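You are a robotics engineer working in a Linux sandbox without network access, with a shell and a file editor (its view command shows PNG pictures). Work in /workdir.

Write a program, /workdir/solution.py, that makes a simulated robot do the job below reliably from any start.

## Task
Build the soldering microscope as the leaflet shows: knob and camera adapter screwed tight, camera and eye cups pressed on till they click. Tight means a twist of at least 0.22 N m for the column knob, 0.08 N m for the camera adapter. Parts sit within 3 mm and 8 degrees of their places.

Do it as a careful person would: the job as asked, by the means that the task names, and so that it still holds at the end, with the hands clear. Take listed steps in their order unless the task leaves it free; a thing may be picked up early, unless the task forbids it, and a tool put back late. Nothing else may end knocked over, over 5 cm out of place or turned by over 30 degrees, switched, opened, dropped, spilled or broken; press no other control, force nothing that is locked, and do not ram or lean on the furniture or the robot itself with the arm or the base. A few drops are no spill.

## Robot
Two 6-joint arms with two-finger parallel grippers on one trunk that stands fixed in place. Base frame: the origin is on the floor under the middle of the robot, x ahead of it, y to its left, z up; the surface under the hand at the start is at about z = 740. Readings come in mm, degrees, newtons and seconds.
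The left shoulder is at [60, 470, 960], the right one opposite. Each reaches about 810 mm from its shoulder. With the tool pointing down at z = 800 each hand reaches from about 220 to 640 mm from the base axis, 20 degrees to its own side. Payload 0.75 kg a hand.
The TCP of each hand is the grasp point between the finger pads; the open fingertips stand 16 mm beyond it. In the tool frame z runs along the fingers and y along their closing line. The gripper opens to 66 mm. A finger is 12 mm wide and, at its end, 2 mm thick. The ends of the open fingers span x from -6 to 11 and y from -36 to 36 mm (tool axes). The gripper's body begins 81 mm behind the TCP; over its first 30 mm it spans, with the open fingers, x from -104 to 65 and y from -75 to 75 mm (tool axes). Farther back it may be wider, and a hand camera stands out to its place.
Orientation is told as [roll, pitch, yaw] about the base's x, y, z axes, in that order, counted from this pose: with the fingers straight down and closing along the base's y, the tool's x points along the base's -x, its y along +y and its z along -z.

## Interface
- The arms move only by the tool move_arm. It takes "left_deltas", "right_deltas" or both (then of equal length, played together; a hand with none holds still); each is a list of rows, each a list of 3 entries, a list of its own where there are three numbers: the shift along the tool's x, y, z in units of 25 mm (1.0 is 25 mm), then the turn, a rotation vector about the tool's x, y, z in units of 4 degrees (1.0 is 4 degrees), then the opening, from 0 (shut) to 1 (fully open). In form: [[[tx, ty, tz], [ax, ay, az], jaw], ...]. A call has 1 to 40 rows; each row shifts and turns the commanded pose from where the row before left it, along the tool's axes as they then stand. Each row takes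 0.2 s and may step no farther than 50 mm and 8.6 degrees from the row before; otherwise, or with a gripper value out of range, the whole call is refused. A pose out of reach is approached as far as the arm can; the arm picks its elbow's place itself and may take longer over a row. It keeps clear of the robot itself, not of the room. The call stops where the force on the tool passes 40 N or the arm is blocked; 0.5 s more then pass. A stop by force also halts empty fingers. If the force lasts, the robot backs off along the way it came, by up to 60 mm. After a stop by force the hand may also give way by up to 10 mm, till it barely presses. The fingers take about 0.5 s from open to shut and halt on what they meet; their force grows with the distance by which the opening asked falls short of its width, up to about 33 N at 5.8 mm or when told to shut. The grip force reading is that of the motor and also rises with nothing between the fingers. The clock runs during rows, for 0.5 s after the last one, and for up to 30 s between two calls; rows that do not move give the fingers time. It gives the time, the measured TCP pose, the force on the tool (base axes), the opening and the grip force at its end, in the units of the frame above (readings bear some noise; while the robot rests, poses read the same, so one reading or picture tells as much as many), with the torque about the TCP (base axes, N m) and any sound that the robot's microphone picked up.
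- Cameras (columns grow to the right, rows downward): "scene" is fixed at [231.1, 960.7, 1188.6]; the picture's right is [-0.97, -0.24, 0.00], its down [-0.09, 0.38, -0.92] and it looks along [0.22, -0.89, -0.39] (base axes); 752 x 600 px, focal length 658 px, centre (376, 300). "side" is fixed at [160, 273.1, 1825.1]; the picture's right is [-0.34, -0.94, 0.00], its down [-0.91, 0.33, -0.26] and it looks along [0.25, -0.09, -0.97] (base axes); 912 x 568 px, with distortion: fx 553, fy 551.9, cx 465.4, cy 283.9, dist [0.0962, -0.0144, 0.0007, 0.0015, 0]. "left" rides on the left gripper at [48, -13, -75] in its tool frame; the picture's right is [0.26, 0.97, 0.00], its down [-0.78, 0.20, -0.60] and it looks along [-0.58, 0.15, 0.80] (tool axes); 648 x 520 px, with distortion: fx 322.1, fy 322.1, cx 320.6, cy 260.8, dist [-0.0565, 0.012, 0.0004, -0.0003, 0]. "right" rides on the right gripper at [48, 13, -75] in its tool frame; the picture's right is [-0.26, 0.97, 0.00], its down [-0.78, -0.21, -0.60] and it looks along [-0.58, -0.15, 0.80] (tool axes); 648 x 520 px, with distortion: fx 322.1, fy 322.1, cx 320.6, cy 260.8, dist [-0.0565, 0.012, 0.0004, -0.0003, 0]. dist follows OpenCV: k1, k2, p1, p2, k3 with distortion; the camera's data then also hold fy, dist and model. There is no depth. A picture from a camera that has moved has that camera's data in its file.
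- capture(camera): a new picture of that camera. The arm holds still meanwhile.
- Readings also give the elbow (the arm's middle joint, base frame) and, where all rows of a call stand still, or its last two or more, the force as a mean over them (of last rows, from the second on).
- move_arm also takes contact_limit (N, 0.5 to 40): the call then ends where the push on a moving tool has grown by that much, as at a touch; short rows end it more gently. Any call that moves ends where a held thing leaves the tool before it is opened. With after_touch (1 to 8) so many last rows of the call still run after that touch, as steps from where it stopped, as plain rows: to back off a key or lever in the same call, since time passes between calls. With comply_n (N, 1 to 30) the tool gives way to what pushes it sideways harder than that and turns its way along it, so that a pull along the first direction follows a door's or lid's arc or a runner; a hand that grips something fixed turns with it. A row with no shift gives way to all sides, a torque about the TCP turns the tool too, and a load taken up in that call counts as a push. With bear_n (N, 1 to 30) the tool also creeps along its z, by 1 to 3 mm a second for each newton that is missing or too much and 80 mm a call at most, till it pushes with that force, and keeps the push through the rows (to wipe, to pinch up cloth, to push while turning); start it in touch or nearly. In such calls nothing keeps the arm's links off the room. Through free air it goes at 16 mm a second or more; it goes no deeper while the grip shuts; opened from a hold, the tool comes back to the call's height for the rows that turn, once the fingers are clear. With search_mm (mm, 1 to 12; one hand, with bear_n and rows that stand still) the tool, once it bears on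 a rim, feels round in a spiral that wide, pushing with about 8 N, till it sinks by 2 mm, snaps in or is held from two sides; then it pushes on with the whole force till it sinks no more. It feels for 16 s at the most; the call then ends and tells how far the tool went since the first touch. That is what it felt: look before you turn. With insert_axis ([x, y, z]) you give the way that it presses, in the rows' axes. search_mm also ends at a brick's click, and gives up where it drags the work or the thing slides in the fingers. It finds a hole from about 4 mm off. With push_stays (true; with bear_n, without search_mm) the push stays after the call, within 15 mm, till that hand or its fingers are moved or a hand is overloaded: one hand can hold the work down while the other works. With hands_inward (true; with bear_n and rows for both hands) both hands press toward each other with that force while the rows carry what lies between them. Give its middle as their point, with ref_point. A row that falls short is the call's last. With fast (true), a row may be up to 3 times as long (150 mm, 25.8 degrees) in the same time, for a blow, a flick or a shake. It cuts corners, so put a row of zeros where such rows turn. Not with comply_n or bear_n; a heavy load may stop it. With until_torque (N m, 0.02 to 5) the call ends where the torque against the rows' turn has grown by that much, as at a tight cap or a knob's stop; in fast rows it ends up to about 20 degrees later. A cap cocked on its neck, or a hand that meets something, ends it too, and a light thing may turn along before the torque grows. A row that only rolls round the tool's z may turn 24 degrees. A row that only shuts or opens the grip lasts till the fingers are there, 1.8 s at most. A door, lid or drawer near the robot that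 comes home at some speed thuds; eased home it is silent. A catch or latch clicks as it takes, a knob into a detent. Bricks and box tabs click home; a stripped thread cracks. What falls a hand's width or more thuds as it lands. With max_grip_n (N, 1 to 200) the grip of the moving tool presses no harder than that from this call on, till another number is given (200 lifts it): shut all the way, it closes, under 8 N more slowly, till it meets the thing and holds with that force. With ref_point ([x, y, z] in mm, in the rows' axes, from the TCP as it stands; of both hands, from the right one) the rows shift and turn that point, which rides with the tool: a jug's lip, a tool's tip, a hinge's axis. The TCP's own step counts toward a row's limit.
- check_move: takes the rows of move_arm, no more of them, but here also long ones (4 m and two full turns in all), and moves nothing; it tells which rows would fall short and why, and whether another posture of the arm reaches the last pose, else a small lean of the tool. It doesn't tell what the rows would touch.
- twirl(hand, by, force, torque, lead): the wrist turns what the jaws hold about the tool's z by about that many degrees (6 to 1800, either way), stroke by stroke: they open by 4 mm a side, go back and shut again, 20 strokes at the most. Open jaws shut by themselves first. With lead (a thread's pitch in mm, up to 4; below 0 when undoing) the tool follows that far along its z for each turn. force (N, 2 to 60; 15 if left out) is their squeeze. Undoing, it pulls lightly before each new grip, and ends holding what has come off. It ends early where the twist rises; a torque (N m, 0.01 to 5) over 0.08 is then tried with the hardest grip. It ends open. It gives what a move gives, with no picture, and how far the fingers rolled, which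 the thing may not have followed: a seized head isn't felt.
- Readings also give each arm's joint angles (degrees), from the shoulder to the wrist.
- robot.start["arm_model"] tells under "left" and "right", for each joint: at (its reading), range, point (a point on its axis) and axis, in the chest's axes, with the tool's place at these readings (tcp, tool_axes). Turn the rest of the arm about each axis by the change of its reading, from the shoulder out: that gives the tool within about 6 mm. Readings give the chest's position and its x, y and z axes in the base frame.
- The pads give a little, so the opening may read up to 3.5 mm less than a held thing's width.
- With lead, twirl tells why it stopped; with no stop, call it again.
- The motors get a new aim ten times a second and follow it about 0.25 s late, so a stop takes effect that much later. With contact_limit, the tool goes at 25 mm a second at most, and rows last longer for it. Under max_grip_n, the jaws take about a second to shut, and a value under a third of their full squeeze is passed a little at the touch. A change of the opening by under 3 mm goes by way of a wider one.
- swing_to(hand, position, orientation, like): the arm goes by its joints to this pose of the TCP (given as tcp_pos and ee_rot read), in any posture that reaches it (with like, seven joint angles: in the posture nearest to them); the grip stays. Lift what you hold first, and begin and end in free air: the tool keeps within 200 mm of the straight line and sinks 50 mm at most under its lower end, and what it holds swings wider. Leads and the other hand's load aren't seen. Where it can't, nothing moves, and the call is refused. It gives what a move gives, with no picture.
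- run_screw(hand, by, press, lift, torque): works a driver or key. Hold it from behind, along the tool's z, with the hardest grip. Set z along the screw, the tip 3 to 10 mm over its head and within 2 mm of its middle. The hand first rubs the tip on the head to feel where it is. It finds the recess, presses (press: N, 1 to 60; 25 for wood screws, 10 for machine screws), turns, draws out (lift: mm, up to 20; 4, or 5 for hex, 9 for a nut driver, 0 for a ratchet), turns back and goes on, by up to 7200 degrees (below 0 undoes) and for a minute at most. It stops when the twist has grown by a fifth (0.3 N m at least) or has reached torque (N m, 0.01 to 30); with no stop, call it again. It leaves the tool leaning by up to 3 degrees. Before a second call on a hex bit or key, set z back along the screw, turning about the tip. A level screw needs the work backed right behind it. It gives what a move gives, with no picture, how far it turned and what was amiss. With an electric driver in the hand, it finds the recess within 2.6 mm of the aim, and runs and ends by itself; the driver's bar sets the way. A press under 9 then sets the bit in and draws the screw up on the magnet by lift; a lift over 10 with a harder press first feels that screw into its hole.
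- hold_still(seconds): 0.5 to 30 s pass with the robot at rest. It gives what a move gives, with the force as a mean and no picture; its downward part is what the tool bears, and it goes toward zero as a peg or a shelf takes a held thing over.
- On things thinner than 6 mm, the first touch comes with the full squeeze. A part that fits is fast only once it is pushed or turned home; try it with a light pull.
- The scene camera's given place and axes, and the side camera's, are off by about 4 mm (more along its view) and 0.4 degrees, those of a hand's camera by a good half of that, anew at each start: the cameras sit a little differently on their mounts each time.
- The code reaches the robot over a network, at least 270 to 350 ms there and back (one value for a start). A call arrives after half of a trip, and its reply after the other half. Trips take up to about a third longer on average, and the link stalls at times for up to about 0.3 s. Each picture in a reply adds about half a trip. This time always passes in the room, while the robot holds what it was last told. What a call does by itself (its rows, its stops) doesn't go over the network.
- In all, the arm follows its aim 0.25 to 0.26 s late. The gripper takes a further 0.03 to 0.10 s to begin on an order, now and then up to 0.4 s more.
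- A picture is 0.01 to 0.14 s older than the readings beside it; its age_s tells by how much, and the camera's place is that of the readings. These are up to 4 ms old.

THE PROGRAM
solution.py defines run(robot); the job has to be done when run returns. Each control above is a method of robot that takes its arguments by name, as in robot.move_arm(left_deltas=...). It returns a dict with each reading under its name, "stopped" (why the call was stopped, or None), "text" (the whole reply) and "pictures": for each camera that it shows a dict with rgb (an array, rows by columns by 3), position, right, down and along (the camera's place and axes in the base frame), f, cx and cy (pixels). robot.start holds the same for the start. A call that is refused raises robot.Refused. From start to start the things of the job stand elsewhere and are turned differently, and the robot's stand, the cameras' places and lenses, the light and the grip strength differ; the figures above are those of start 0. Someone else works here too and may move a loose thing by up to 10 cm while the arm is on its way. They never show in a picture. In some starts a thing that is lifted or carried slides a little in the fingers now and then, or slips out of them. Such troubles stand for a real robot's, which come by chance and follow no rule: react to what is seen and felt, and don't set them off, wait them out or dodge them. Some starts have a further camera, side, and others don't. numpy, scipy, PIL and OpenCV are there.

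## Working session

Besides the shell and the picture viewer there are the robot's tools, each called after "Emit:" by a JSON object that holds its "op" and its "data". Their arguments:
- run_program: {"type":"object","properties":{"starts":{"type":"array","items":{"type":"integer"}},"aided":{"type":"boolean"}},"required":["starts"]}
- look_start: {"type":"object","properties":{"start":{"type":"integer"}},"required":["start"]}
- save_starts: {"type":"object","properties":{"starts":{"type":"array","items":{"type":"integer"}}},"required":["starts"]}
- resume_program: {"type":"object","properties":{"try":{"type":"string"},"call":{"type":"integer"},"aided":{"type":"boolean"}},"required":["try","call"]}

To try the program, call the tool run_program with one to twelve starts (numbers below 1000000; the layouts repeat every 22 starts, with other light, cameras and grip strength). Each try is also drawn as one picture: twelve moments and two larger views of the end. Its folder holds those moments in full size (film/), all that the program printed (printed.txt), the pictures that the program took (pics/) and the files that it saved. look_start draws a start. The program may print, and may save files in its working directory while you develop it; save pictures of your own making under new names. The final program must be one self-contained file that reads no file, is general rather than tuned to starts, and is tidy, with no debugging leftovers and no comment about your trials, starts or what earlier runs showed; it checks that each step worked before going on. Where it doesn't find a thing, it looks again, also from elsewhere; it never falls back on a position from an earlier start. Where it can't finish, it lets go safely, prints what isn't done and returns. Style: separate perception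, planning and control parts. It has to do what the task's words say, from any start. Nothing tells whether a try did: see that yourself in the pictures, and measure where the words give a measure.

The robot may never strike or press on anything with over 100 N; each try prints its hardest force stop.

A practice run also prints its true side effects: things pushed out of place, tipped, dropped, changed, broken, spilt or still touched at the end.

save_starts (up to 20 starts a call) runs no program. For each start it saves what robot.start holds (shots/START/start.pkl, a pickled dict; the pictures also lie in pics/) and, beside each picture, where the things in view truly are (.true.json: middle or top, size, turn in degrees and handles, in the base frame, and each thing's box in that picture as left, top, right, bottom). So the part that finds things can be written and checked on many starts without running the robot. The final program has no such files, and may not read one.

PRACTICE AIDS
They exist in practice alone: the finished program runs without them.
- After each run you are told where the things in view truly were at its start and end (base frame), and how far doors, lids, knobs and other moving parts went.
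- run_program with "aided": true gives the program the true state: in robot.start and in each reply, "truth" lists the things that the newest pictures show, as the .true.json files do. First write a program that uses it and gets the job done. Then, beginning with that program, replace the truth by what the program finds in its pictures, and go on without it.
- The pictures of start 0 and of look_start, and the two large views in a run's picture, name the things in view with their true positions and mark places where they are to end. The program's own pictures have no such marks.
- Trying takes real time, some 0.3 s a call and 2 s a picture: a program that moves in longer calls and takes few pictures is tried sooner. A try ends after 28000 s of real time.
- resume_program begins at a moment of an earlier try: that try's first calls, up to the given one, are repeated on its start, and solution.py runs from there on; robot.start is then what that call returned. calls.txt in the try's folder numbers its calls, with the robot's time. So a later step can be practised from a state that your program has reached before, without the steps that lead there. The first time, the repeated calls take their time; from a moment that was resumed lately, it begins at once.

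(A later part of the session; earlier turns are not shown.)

```bash
cd /workdir && ls -la . src dev && wc src/*.py && cat src/head.py src/a_geometry.py
```

```text
.:
total 44
drwxr-xr-x  9 agent agent 4096 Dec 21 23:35 .
drwxr-xr-x 22 root  root  4096 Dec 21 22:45 ..
drwxr-xr-x  3 agent agent 4096 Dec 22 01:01 dev
drwxr-xr-x  2 agent agent 4096 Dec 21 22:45 pics
drwxr-xr-x 20 agent agent 4096 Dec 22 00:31 runs
drwxr-xr-x 34 agent agent 4096 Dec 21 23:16 shots
-rw-r--r--  1 agent agent  366 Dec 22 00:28 solution.py
drwxr-xr-x  2 agent agent 4096 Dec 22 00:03 src
drwxr-xr-x  3 agent agent 4096 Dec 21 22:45 start0
drwxr-xr-x  2 agent agent 4096 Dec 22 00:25 view

dev:
total 400
drwxr-xr-x 3 agent agent  4096 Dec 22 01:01 .
drwxr-xr-x 9 agent agent  4096 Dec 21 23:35 ..
drwxr-xr-x 2 agent agent  4096 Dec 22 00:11 __pycache__
-rw-r--r-- 1 agent agent 64236 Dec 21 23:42 ba.pkl
-rw-r--r-- 1 agent agent  6663 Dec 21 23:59 ba.py
-rw-r--r-- 1 agent agent   832 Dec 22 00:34 c.py
-rw-r--r-- 1 agent agent  1567 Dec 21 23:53 f1.py
-rw-r--r-- 1 agent agent   390 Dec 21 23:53 f2.pkl
-rw-r--r-- 1 agent agent  3381 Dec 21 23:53 f2.py
-rw-r--r-- 1 agent agent  1339 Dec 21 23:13 geo.py
-rw-r--r-- 1 agent agent  2050 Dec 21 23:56 h1.py
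-rw-r--r-- 1 agent agent  1422 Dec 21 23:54 k1.py
-rw-r--r-- 1 agent agent   928 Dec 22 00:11 k2.py
-rw-r--r-- 1 agent agent  5601 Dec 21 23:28 lib.py
-rw-r--r-- 1 agent agent   284 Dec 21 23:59 load.py
-rw-r--r-- 1 agent agent   790 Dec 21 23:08 mont.py
-rw-r--r-- 1 agent agent  4369 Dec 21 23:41 pm.py
-rw-r--r-- 1 agent agent   707 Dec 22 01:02 q1.py
-rw-r--r-- 1 agent agent  1656 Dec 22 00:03 rec.py
-rw-r--r-- 1 agent agent   312 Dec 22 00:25 s1.py
-rw-r--r-- 1 agent agent  1191 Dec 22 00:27 s2.py
-rw-r--r-- 1 agent agent  1854 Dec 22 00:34 s3.py
-rw-r--r-- 1 agent agent  2003 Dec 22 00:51 s4.py
-rw-r--r-- 1 agent agent   491 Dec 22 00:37 s5.py
-rw-r--r-- 1 agent agent   979 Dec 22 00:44 s6.py
-rw-r--r-- 1 agent agent   883 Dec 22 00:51 s7.py
-rw-r--r-- 1 agent agent   367 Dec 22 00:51 s8.py
-rw-r--r-- 1 agent agent  1654 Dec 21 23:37 t1.py
-rw-r--r-- 1 agent agent  1422 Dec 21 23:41 t2.py
-rw-r--r-- 1 agent agent  1541 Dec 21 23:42 t3.py
-rw-r--r-- 1 agent agent   813 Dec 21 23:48 t4.py
-rw-r--r-- 1 agent agent  1845 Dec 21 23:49 t5.py
-rw-r--r-- 1 agent agent   597 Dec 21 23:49 t6.py
-rw-r--r-- 1 agent agent   766 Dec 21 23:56 t7.py
-rw-r--r-- 1 agent agent 23651 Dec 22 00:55 world1.pkl
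-rw-r--r-- 1 agent agent 23884 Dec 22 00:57 world11.pkl
-rw-r--r-- 1 agent agent 23651 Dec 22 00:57 world12.pkl
-rw-r--r-- 1 agent agent 23884 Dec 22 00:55 world16.pkl
-rw-r--r-- 1 agent agent 23651 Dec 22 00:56 world20.pkl
-rw-r--r-- 1 agent agent 23884 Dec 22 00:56 world21.pkl
-rw-r--r-- 1 agent agent 23884 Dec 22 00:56 world3.pkl
-rw-r--r-- 1 agent agent 24117 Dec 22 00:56 world8.pkl

src:
total 116
drwxr-xr-x 2 agent agent  4096 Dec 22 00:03 .
drwxr-xr-x 9 agent agent  4096 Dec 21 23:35 ..
-rw-r--r-- 1 agent agent 12991 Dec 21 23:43 a_geometry.py
-rw-r--r-- 1 agent agent 11245 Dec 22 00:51 b_models.py
-rw-r--r-- 1 agent agent 22428 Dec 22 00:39 c_vision.py
-rw-r--r-- 1 agent agent 22423 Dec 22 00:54 d_detect.py
-rw-r--r-- 1 agent agent  4956 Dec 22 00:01 e_paths.py
-rw-r--r-- 1 agent agent  8266 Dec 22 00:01 g_control.py
-rw-r--r-- 1 agent agent  4821 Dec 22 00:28 h_task.py
-rw-r--r-- 1 agent agent   183 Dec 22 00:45 head.py
  317  1657 12991 src/a_geometry.py
  222  1508 11245 src/b_models.py
  427  2622 22428 src/c_vision.py
  375  2620 22423 src/d_detect.py
   96   620  4956 src/e_paths.py
  156   961  8266 src/g_control.py
   96   535  4821 src/h_task.py
    9    26   183 src/head.py
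 1698 10549 87313 total
"""Builds the soldering microscope of the leaflet with two arms."""

import functools
import itertools
import math

import cv2
import numpy as np
from scipy.spatial import ConvexHull
# ======================================================================================
# Geometry: poses, solids and the arm's kinematics
# ======================================================================================

UP = np.array([0.0, 0.0, 1.0])


def rot_x(deg):
    c, s = math.cos(math.radians(deg)), math.sin(math.radians(deg))
    return np.array([[1, 0, 0], [0, c, -s], [0, s, c]])


def rot_y(deg):
    c, s = math.cos(math.radians(deg)), math.sin(math.radians(deg))
    return np.array([[c, 0, s], [0, 1, 0], [-s, 0, c]])


def rot_z(deg):
    c, s = math.cos(math.radians(deg)), math.sin(math.radians(deg))
    return np.array([[c, -s, 0], [s, c, 0], [0, 0, 1]])


def rot_vec(vector):
    """Rotation matrix of a rotation vector in degrees."""
    return cv2.Rodrigues(np.radians(np.asarray(vector, float)))[0]


def vec_of(rotation):
    """Rotation vector in degrees of a rotation matrix."""
    return np.degrees(cv2.Rodrigues(np.ascontiguousarray(rotation, float))[0].ravel())


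def unit(v):
    v = np.asarray(v, float)
    return v / np.maximum(np.linalg.norm(v, axis=-1, keepdims=True), 1e-12)


def norm(v):
    return float(np.linalg.norm(v))


def angle_between(a, b):
    return math.degrees(math.acos(np.clip(unit(a) @ unit(b), -1, 1)))


def wrap(deg, period=360.0):
    return (deg + period / 2) % period - period / 2


def swing(a, b):
    """Smallest rotation that takes direction a to direction b."""
    axis = np.cross(a, b)
    if norm(axis) < 1e-9:
        axis = np.cross(a, [0.6, 0.8, 0.013])
    return rot_vec(unit(axis) * angle_between(a, b))


def pose(position=(0, 0, 0), rotation=None):
    T = np.eye(4)
    T[:3, 3] = position
    if rotation is not None:
        T[:3, :3] = rotation
    return T


def inverse(T):
    return pose(-T[:3, :3].T @ T[:3, 3], T[:3, :3].T)


def apply(T, points):
    return np.asarray(points, float) @ T[:3, :3].T + T[:3, 3]


def shifted(T, offset):
    return pose(T[:3, 3] + offset, T[:3, :3])


def nudged(T, twist):
    """T shifted by twist[:3] (mm) and turned about its origin by twist[3:] (degrees), base axes."""
    return pose(T[:3, 3] + twist[:3], rot_vec(twist[3:6]) @ T[:3, :3])


def twist_between(A, B):
    """The twist that nudges pose A to pose B."""
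    return np.r_[B[:3, 3] - A[:3, 3], vec_of(B[:3, :3] @ A[:3, :3].T)]


def turned_about(T, point, rotation):
    return pose(point + rotation @ (T[:3, 3] - point), rotation @ T[:3, :3])


def yaw_of(T):
    return math.degrees(math.atan2(T[1, 0] - T[0, 1], T[0, 0] + T[1, 1]))


def tube(r, z0, z1, colour, bore=0.0, at=(0, 0, 0), turn=None, top=None):
    """A cylinder or tube along z of a frame placed by `at` and `turn`."""
    frame = pose(at, turn) @ pose((0, 0, (z0 + z1) / 2))
    return [(False, frame, (r, bore, (z1 - z0) / 2), colour, top or colour)]


def box(x, y, z, colour, at=(0, 0, 0), turn=None, top=None):
    """A box that spans the ranges x, y and z of a frame placed by `at` and `turn`."""
    spans = np.array([x, y, z], float)
    frame = pose(at, turn) @ pose(spans.mean(1))
    return [(True, frame, np.abs(spans[:, 1] - spans[:, 0]) / 2, colour, top or colour)]


def slab(x, y, z, r, colour, top=None):
    """A box whose upright edges are rounded."""
    pieces = box((x[0] + r, x[1] - r), y, z, colour, top=top)
    pieces += box(x, (y[0] + r, y[1] - r), z, colour, top=top)
    for cx in (x[0] + r, x[1] - r):
        for cy in (y[0] + r, y[1] - r):
            pieces += tube(r, z[0], z[1], colour, at=(cx, cy, 0), top=top)
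    return pieces


class Solid:
    """A union of boxes and tubes, with the colours of their sides and tops."""

    def __init__(self, is_box, frames, sizes, sides, tops):
        self.is_box, self.frames, self.sizes = is_box, frames, sizes
        self.sides, self.tops = sides, tops
        self.half = np.where(is_box[:, None], sizes, sizes[:, [0, 0, 2]])
        self.reach = np.where(is_box, np.linalg.norm(sizes, axis=1), np.hypot(sizes[:, 0], sizes[:, 2]))

    @staticmethod
    def of(pieces):
        columns = list(zip(*pieces))
        return Solid(np.array(columns[0], bool), *(np.array(c, float) for c in columns[1:]))

    @staticmethod
    def union(solids):
        return Solid(*(np.concatenate(c) for c in zip(*(s.columns() for s in solids))))

    def columns(self):
        return self.is_box, self.frames, self.sizes, self.sides, self.tops

    def __len__(self):
        return len(self.is_box)

    def placed(self, T):
        return Solid(self.is_box, T @ self.frames, self.sizes, self.sides, self.tops)

    def subset(self, keep):
        return Solid(*(c[keep] for c in self.columns()))

    def local(self, points):
        """Points in the frame of each piece: (pieces, points, 3)."""
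        return (points[None] - self.frames[:, None, :3, 3]) @ self.frames[:, :3, :3]

    def piece_distances(self, points):
        """Signed distance of each point from each piece: (pieces, points)."""
        p = np.abs(self.local(points))
        gap = p - self.sizes[:, None]
        round_ = ~self.is_box
        radius = np.hypot(p[round_, :, 0], p[round_, :, 1])
        bore = self.sizes[round_, 1:2]
        gap[round_, :, 0] = radius - self.sizes[round_, 0:1]
        gap[round_, :, 1] = np.where(bore > 0, bore - radius, -1e3)
        outside = np.maximum(gap, 0)
        return np.sqrt(np.einsum("mnk,mnk->mn", outside, outside)) + np.minimum(gap.max(2), 0)

    def distance(self, points, limit=60.0):
        """Signed distance of each point from the solid, cut off at limit."""
        low, high = points.min(0), points.max(0)
        extent = np.einsum("mij,mj->mi", np.abs(self.frames[:, :3, :3]), self.half) + limit
        centres = self.frames[:, :3, 3]
        near = ((centres + extent > low) & (centres - extent < high)).all(1)
        if not near.any():
            return np.full(len(points), limit)
        return np.minimum(self.subset(near).piece_distances(points).min(0), limit)

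    def cast(self, origin, rays):
        """First hit of unit rays: depth (inf for none), piece and outward normal."""
        count = len(rays)
        depth, piece, normal = np.full(count, np.inf), np.full(count, -1), np.zeros((count, 3))
        towards = self.frames[:, :3, 3] - origin
        ahead = towards @ rays.T
        miss = (towards ** 2).sum(1)[:, None] - ahead ** 2
        m, n = np.nonzero((miss < self.reach[:, None] ** 2) & (ahead > -self.reach[:, None]))
        if not len(m):
            return depth, piece, normal
        axes = self.frames[m, :3, :3]
        o = np.einsum("mi,mij->mj", -towards, self.frames[:, :3, :3])[m]
        d = np.einsum("ni,nij->nj", rays[n], axes)
        d[np.abs(d) < 1e-9] = 1e-9
        size, is_box = self.sizes[m], self.is_box[m]
        margin = size / np.abs(d)
        enter, leave = -o / d - margin, -o / d + margin
        a = d[:, 0] ** 2 + d[:, 1] ** 2
        middle = -(o[:, 0] * d[:, 0] + o[:, 1] * d[:, 1]) / a
        closest = o[:, 0] ** 2 + o[:, 1] ** 2 - a * middle ** 2
        outer = np.sqrt(np.maximum(size[:, 0] ** 2 - closest, 0) / a)
        inner = np.sqrt(np.maximum(size[:, 1] ** 2 - closest, 0) / a)
        enter[~is_box, :2] = (middle - outer)[~is_box, None]
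        leave[~is_box, :2] = (middle + outer)[~is_box, None]
        face, t = enter.argmax(1), enter.max(1)
        in_bore = ~is_box & (np.abs(t - middle) < inner)
        t = np.where(in_bore, middle + inner, t)
        hit = np.nonzero((t < leave.min(1)) & (t > 1.0))[0]
        hit = hit[np.argsort(-t[hit])]
        chosen = np.full(count, -1)
        chosen[n[hit]] = hit
        seen = chosen >= 0
        k = chosen[seen]
        local = -np.sign(d[k]) * np.eye(3)[face[k]]
        curved = ~is_box[k] & ((face[k] < 2) | in_bore[k])
        radial = unit((o[k] + d[k] * t[k, None]) * [1, 1, 0]) * np.where(in_bore[k], -1, 1)[:, None]
        local[curved] = radial[curved]
        depth[seen], piece[seen] = t[k], m[k]
        normal[seen] = np.einsum("nij,nj->ni", axes[k], local)
        return depth, piece, normal

    def outline(self, eye, spacings):
        """Points on the edges and, seen from eye, on the contours: piece, scaled place, tangent."""
        pieces, places, tangents = [], [], []

        def add(index, place, tangent):
            pieces.append(np.full(len(place), index))
            places.append(place)
            tangents.append(np.broadcast_to(tangent, place.shape))

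        def along(half, spacing):
            count = int(np.clip(2 * half / spacing, 1, 60))
            return (np.arange(count) + 0.5) / count * 2 - 1

        eyes = self.local(np.asarray(eye)[None])[:, 0]
        for index, (is_box, size, spacing) in enumerate(zip(self.is_box, self.sizes, spacings)):
            if is_box:
                for axis in range(3):
                    if size[axis] < spacing / 2:
                        continue
                    run = along(size[axis], spacing)
                    place = np.empty((4, len(run), 3))
                    place[:, :, axis] = run
                    place[:, :, (axis + 1) % 3] = [[1], [1], [-1], [-1]]
                    place[:, :, (axis + 2) % 3] = [[1], [-1], [1], [-1]]
                    add(index, place.reshape(-1, 3), np.eye(3)[axis])
                continue
            for share in (1.0, size[1] / size[0])[:1 + int(size[1] > 0)]:
                count = int(np.clip(2 * math.pi * size[0] * share / spacing, 10, 72))
                turn = np.arange(count) * (2 * math.pi / count)
                c, s = np.cos(turn), np.sin(turn)
                for end in (1.0, -1.0) if size[2] > 0.3 else (1.0,):
                    add(index, np.stack([c * share, s * share, 0 * c + end], 1), np.stack([-s, c, 0 * c], 1))
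            distance = math.hypot(*eyes[index, :2])
            if distance > size[0] and size[2] > spacing / 3:
                run = along(size[2], spacing)
                for sign in (1, -1):
                    turn = math.atan2(eyes[index, 1], eyes[index, 0]) + sign * math.acos(size[0] / distance)
                    add(index, np.stack([0 * run + math.cos(turn), 0 * run + math.sin(turn), run], 1), UP)
        return np.concatenate(pieces), np.concatenate(places), np.concatenate(tangents)

    def points_at(self, piece, place):
        frames = self.frames[piece]
        return np.einsum("nij,nj->ni", frames[:, :3, :3], place * self.half[piece]) + frames[:, :3, 3]

    def skin(self, spacing):
        """Points spread over the edges and flanks of the solid."""
        points = [self.points_at(*self.outline(eye, [spacing] * len(self))[:2])
                  for eye in ([900, 0, 0], [0, 900, 0], [640, 640, 0], [640, -640, 0])]
        points = np.concatenate(points)
        points = points[self.distance(points) > -0.3]
        return points[np.unique(np.round(points / (0.7 * spacing)), axis=0, return_index=True)[1]]


HANDS = ("left", "right")
SIDE = {"left": 1.0, "right": -1.0}
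OTHER = {"left": "right", "right": "left"}
TOOL_DOWN = np.diag([-1.0, 1.0, -1.0])
UPPER_ARM, FOREARM, WRIST_TO_TCP = np.array([60.0, 0.0, 300.0]), 300.0, 199.7
JOINT_LOW = np.array([-175.0, -104.0, 2.0, -175.0, -105.0, -175.0])
JOINT_HIGH = np.array([175.0, 70.0, 178.0, 175.0, 126.0, 175.0])


def shoulder(hand):
    return np.array([60.0, 470.0 * SIDE[hand], 960.0])


def chain(hand, q):
    """Tool pose, a point on each joint's axis and each axis, at the joint angles q."""
    s = -SIDE[hand]
    base = rot_z(s * q[0])
    upper = base @ rot_y(q[1])
    fore = upper @ rot_y(q[2])
    rolled = fore @ rot_z(s * q[3])
    tool = rolled @ rot_y(q[4]) @ rot_z(s * q[5])
    root = shoulder(hand)
    elbow = root + upper @ UPPER_ARM
    wrist = elbow + fore[:, 2] * FOREARM
    points = np.array([root, root, elbow, wrist, wrist, wrist])
    axes = np.array([s * UP, base[:, 1], base[:, 1], s * fore[:, 2], rolled[:, 1], s * tool[:, 2]])
    return pose(wrist + tool[:, 2] * WRIST_TO_TCP, tool), points, axes


def forward(hand, q):
    return chain(hand, q)[0]


def joints_for(hand, T):
    """Joint angles, elbow up and wrist bent forward, for a tool pose; None beyond the arm's length."""
    s = -SIDE[hand]
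    w = T[:3, 3] - T[:3, 2] * WRIST_TO_TCP - shoulder(hand)
    r = math.hypot(w[0], w[1])
    d, upper = math.hypot(r, w[2]), math.hypot(UPPER_ARM[0], UPPER_ARM[2])
    if not 120 < d < upper + FOREARM:
        return None
    azimuth, lean = math.degrees(math.atan2(w[1], w[0])), math.degrees(math.atan2(r, w[2]))
    a = math.degrees(math.acos((upper ** 2 + d * d - FOREARM ** 2) / (2 * upper * d)))
    b = math.degrees(math.acos((FOREARM ** 2 + d * d - upper ** 2) / (2 * FOREARM * d)))
    lift = lean - a - math.degrees(math.atan2(UPPER_ARM[0], UPPER_ARM[2]))
    M = (rot_z(azimuth) @ rot_y(lean + b)).T @ T[:3, :3]
    return np.array([s * azimuth, lift, lean + b - lift, s * math.degrees(math.atan2(M[1, 2], M[0, 2])),
                     math.degrees(math.acos(max(-1.0, min(1.0, M[2, 2])))),
                     s * math.degrees(math.atan2(M[2, 1], -M[2, 0]))])
```

```bash
cd /workdir && cat src/b_models.py
```

```text
# ======================================================================================
# Models: the kit, the robot's hand and the known world (mm; a part's z is its axis)
# ======================================================================================

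MIRROR = (math.nan,) * 3
BLACK, WHITE, GREEN, WOOD = (62, 62, 68), (228, 228, 228), (79, 150, 127), (175, 169, 156)
BLUE, YELLOW, RED, BRASS = (50, 125, 215), (205, 160, 40), (200, 75, 65), (170, 140, 50)
BROWN, GLASS, NAVY = (100, 75, 50), (45, 47, 55), (55, 70, 130)
TABLE_Z, MAT_X, MAT_Y, MAT_TOP = 740.0, (-163.0, 157.0), 400.0, 9.0
BENCH_X, BENCH_Y, BASE_X, BASE_Y = (-208.0, 590.0), 595.0, (-87.5, 131.3), 84.3
BASE_TOP, COLUMN_X, WASHER_PROPS = 27.2, 98.0, 7.0


def disc(r, z, colour, x=0.0):
    return tube(r, z, z + 0.05, colour, at=(x, 0, 0))


class Kind:
    """A kind of thing: its shape, the turn after which it looks alike, and whether it fits upside down too."""

    def __init__(self, name, pieces, period=0.0, reversible=False):
        self.name, self.solid, self.period, self.reversible = name, Solid.of(pieces), period, reversible
        self.skin = self.solid.skin(5.0)
        self.middle = (self.skin.min(0) + self.skin.max(0)) / 2
        self.radius = float(np.linalg.norm(self.skin - self.middle, axis=1).max())
        a, b, c = self.solid.sizes.T
        volumes = np.where(self.solid.is_box, 4 * a * b, math.pi * (a * a - b * b)) * c
        self.centre = volumes @ self.solid.frames[:, :3, 3] / volumes.sum()

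    @property
    def is_round(self):
        return self.period == 0

    def rests(self):
        """The rotations in which the thing rests on a level surface, the upright one first."""
        points, downs = self.solid.skin(2.0) - self.centre, [-UP]
        hull = ConvexHull(points)
        points, facets = points[hull.vertices], hull.equations
        ring = np.array([rot_z(turn) @ rot_y(9) @ UP for turn in range(0, 360, 30)])
        for facet in facets[np.argsort(-facets[:, 3])]:
            down = facet[:3]
            if (points @ swing(UP, down) @ ring.T).max(0).min() > -facet[3] + (-0.1 if self.is_round else 0.2):
                if self.is_round:
                    down = np.array([math.hypot(*down[:2]), 0, down[2]])
                down = -np.abs(down) if self.reversible else down
                if min(angle_between(down, other) for other in downs) > 35:
                    downs.append(down)
        return [np.eye(3)] + [swing(down, -UP) for down in downs[1:]]


def stand_pieces():
    outline, column = (BASE_X, (-BASE_Y, BASE_Y)), (COLUMN_X, 0, 0)
    pieces = slab(*outline, (MAT_TOP, 23), 17.6, BLACK) + slab(*outline, (23, BASE_TOP), 17.6, WHITE)
    pieces += box((-28.5, 28.5), (-50.5, 50.5), (BASE_TOP - 0.1, BASE_TOP + 0.02), BLACK)
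    for side in (1, -1):
        pieces += tube(4, BASE_TOP, BASE_TOP + 14, MIRROR, at=(0, 69 * side, 0))
        pieces += tube(2.5, BASE_TOP, BASE_TOP + 8, MIRROR, at=(42, 34 * side, 0))
    pieces += tube(24, BASE_TOP, 33.7, BLACK, at=column) + tube(17, 33.7, 119.4, MIRROR, at=column)
    return pieces + tube(12, 119.4, 212, MIRROR, at=column) + tube(4, 212, 220, MIRROR, at=column)


def focus_arm_pieces():
    pieces = tube(36.9, 0.9, 17.6, WHITE, 25.3) + tube(20.9, 0, 44, WHITE, 12.7, at=(COLUMN_X, 0, 0))
    pieces += box((44.2, 81.4), (-18.7, 18.7), (3, 39), WHITE) + box((28, 50), (-15.9, 15.9), (2, 17.2), WHITE)
    for roll in (90, -90):
        pieces += tube(16.8, 27, 43.8, BLACK, at=(63.2, 0, 21.6), turn=rot_x(roll))
    return pieces


def head_pieces():
    pieces = slab((-31.8, 26.2), (-52, 52), (8.9, 31.9), 10.3, WHITE) + tube(18, 0, 8.9, MIRROR)
    pieces += tube(11.5, 31.9, 36.6, MIRROR, at=(9.2, 0, 0))
    for side in (1, -1):
        pieces += tube(14.8, -8, 29.3, BLACK, 11.7, at=(-19.5, 33 * side, 31.9), turn=rot_y(-30))
    return pieces


MAT = Kind("mat", slab(MAT_X, (-MAT_Y, MAT_Y), (0, MAT_TOP), 8, BROWN, GREEN), period=360)
STAND = Kind("stand", stand_pieces(), period=360)
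LEAFLET = Kind("leaflet", box((0, 4), (-212, 212), (0, 305), WHITE, turn=rot_y(30))
               + box((0, 180), (-212, 212), (-4, -1), WHITE), period=360)
PLATE = Kind("stage plate", box((-28, 28), (-50, 50), (0, 9), BLUE), period=180, reversible=True)
CLIP = Kind("stage clip", tube(7, 0, 10, MIRROR, 3) + tube(8, 10, 17, MIRROR) + box((-46, -4), (-4.4, 4.4), (5.5, 6.8), MIRROR), period=360)
LAMP = Kind("spot lamp", tube(12.8, 0, 15.5, BLACK, 4.6) + tube(8.8, 15.5, 46, YELLOW)
            + tube(10, -14, 14, YELLOW, at=(3.4, 0, 50.2), turn=rot_y(118)), period=360)
RING_LIGHT = Kind("ring light", tube(42, 1, 15.7, BLACK, 23.9) + tube(19.8, 0, 24, BLACK, 12.7, at=(COLUMN_X, 0, 0))
                  + box((36, 83), (-13.7, 13.7), (1, 11.7), BLACK) + disc(4.5, 11.7, RED, 61), period=360)
LENS = Kind("guard lens", tube(22.3, 0, 10.3, BLACK) + tube(27.8, 10.3, 19, RED) + disc(20.8, 19, GLASS)
            + disc(9.4, 19.05, NAVY))
SLEEVE = Kind("spacer sleeve", tube(17.8, 0, 22, BRASS, 13), reversible=True)
FOCUS_ARM = Kind("focus arm", focus_arm_pieces(), period=360)
WASHER = Kind("column washer", tube(18.7, 0, 4, BLACK, 13.1), reversible=True)
KNOB = Kind("column knob", tube(17.7, 0, 11, BLACK) + tube(19.8, 11, 24, BLACK))
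ZOOM = Kind("zoom body", tube(24.3, 0, 32.2, BLACK) + tube(28.9, 32.2, 69.6, WHITE) + tube(19.7, 69.6, 78, MIRROR)
            + disc(14.9, 78, GLASS))
HEAD = Kind("prism head", head_pieces(), period=360)
ADAPTER = Kind("camera adapter", tube(15.8, 0, 8, MIRROR, 12.2) + tube(15.8, 8, 31.9, MIRROR) + disc(12.2, 7.9, GLASS)
               + tube(11.5, 31.9, 38, BLACK) + disc(3.5, 38, NAVY))
CAMERA = Kind("camera", tube(16.5, 0, 7.7, BLACK, 12.2) + disc(12.2, 7.6, BLACK) + tube(21.8, 7.7, 32.8, BLUE))
EYEPIECE = Kind("eyepiece", tube(11.3, 0, 22.5, MIRROR) + tube(15, 22.5, 43.8, BLACK) + tube(15.05, 31, 33, YELLOW, 14)
                + tube(11.7, 43.8, 49, BLACK) + disc(4.4, 49, NAVY))
CUP = Kind("eye cup", tube(17, 0, 13, BLACK, 12.2), reversible=True)
KIT = (PLATE, CLIP, CLIP, LAMP, LAMP, RING_LIGHT, LENS, SLEEVE, FOCUS_ARM, WASHER, KNOB, ZOOM, HEAD, ADAPTER,
       CAMERA, EYEPIECE, EYEPIECE, CUP, CUP)
TABLE = Solid.of(box((190, 1300), (-1200, 1200), (TABLE_Z - 40, TABLE_Z), WOOD))
TRUNK = Solid.of(box((-300, 195), (-610, 610), (760, 836), BLACK) + tube(60, 836, 990, BLACK, at=(60, 470, 0))
                 + tube(60, 836, 990, BLACK, at=(60, -470, 0)))


def corners(x, y, z):
    return np.array(list(itertools.product(x, y, z)), float)


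def hull_points(vertices, spacing):
    """Points spread over the convex hull of some vertices, the vertices included."""
    points = []
    for a, b, c in vertices[ConvexHull(vertices).simplices]:
        count = math.ceil(2 * max(norm(a - b), norm(b - c), norm(c - a)) / spacing)
        points += [a + (b - a) * i / count + (c - a) * j / count for i in range(count + 1) for j in range(count + 1 - i)]
    points = np.array(points)
    return np.r_[vertices, points[np.unique(np.round(points / spacing), axis=0, return_index=True)[1]]]


FULL_OPENING = 66.0
TIP_FRONT, TIP_BACK = np.array([8.38, 0.55, 17.5]), np.array([-1.59, 0.13, 16.46])
BACK_EDGE, FRONT_EDGE = np.array([-23.06, 5.91, -45.0]), np.array([16.91, 19.07, -25.0])
FINGER_HULLS = (
    np.array([TIP_FRONT, TIP_BACK, (8.4, 2, 15.5), (-1.6, 2, 15), (-25, 6, -50), (-25, 25, -50), (19, 5, -34),
              (19, 23, -34), (-22, 7, -58), (-22, 25, -58), (19, 7, -58), (19, 25, -58)]),
    np.array([(x, y, z) for y in (6, 26.5) for x, z in ((18, -34), (28, -43), (31, -49), (30, -56), (24, -62), (0, -58))]),
    corners((-17, 24), (7, 33), (-98, -59)))
BODY_HULLS = (corners((-30, 31), (-75, 75), (-104, -96)), corners((-28, 28), (-31, 31), (-145, -104)),
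              corners((-106, -28), (-23, 23), (-142, -97)), corners((30, 66), (-24, 24), (-96, -72)))
FINGER_SKIN = np.concatenate([hull_points(h, s) for h, s in zip(FINGER_HULLS, (5.0, 10.0, 14.0))])
BODY_SKIN = np.concatenate([hull_points(h, 16.0) for h in BODY_HULLS])
FINGER_PLANES = [np.unique(ConvexHull(h).equations.round(5), axis=0) for h in FINGER_HULLS]
LINK_RADIUS = 38.0


def both_fingers(points, opening):
    """Points of the finger on the +y side, given from its pad, for both fingers in the tool frame."""
    points = points + [0, opening / 2, 0]
    return np.r_[points, points * [1, -1, 1]]


def finger_blockers(tool, opening):
    """The fingers as convex bodies, each a set of planes in the base frame."""
    bodies = []
    for planes, side in itertools.product(FINGER_PLANES, (1, -1)):
        normals = (planes[:, :3] * [1, side, 1]) @ tool[:3, :3].T
        bodies.append(np.c_[normals, planes[:, 3] - planes[:, 1] * opening / 2 - normals @ tool[:3, 3]])
    return bodies


def link_points(hand, q):
    """Points along the axes of the upper arm, the forearm and the wrist."""
    T, joints, _ = chain(hand, q)
    root, elbow, wrist = joints[1:4]
    spans = ((root, elbow, np.linspace(0.6, 1, 4)), (elbow, wrist, np.linspace(0.1, 1, 10)), (wrist, T[:3, 3], [0.15, 0.3]))
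    return np.concatenate([a + np.outer(shares, b - a) for a, b, shares in spans])


def nominal_mount(hand):
    """Pose of a hand's camera in the tool frame, by design."""
    s = SIDE[hand]
    u, _, vt = np.linalg.svd(np.array([[0.256 * s, 0.9667, 0], [-0.7757, 0.2053 * s, -0.5968],
                                       [-0.5769, 0.153 * s, 0.8024]]).T)
    return pose((47.7, -12.7 * s, -74.77 - 0.29 * s), u @ vt)


def spread(shift, turn):
    """Covariance of a twist from the standard deviations of its shifts and turns."""
    return np.diag(np.r_[np.broadcast_to(shift, 3), np.broadcast_to(turn, 3)] ** 2.0 + 1e-8)


def rotated_cov(cov, rotation):
    both = np.kron(np.eye(2), rotation)
    return both @ cov @ both.T


def ground_height(x, y):
    """Height of the bench, the mat or the stand's base at places in the mat's frame."""
    on_mat = (x > MAT_X[0]) & (x < MAT_X[1]) & (np.abs(y) < MAT_Y)
    return np.where((x > BASE_X[0]) & (x < BASE_X[1]) & (np.abs(y) < BASE_Y), BASE_TOP, MAT_TOP * on_mat)


class Thing:
    """A thing in the room; cov is that of a twist about its middle, None if its pose is certain."""

    def __init__(self, kind, where=None, cov=None):
        self.kind, self.pose, self.cov = kind, where, cov
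        self.seated = False

    @property
    def solid(self):
        return self.kind.solid.placed(self.pose)

    @property
    def middle(self):
        return apply(self.pose, self.kind.middle)

    def nudge(self, twist):
        self.pose = shifted(turned_about(self.pose, self.middle, rot_vec(twist[3:])), twist[:3])


class World:
    """What is known about the table and the things on it."""

    def __init__(self):
        self.mat, self.stand, self.leaflet = Thing(MAT), Thing(STAND), Thing(LEAFLET)
        self.parts = [Thing(kind) for kind in KIT]
        self.clutter = []

    def things(self):
        return [t for t in [self.mat, self.stand, self.leaflet] + self.parts if t.pose is not None]

    def solids(self, without=()):
        return [TABLE, TRUNK] + [t.solid for t in self.things() if t not in without]

    def obstacles(self, without=()):
        return Solid.union(self.solids(without) + self.clutter)
```

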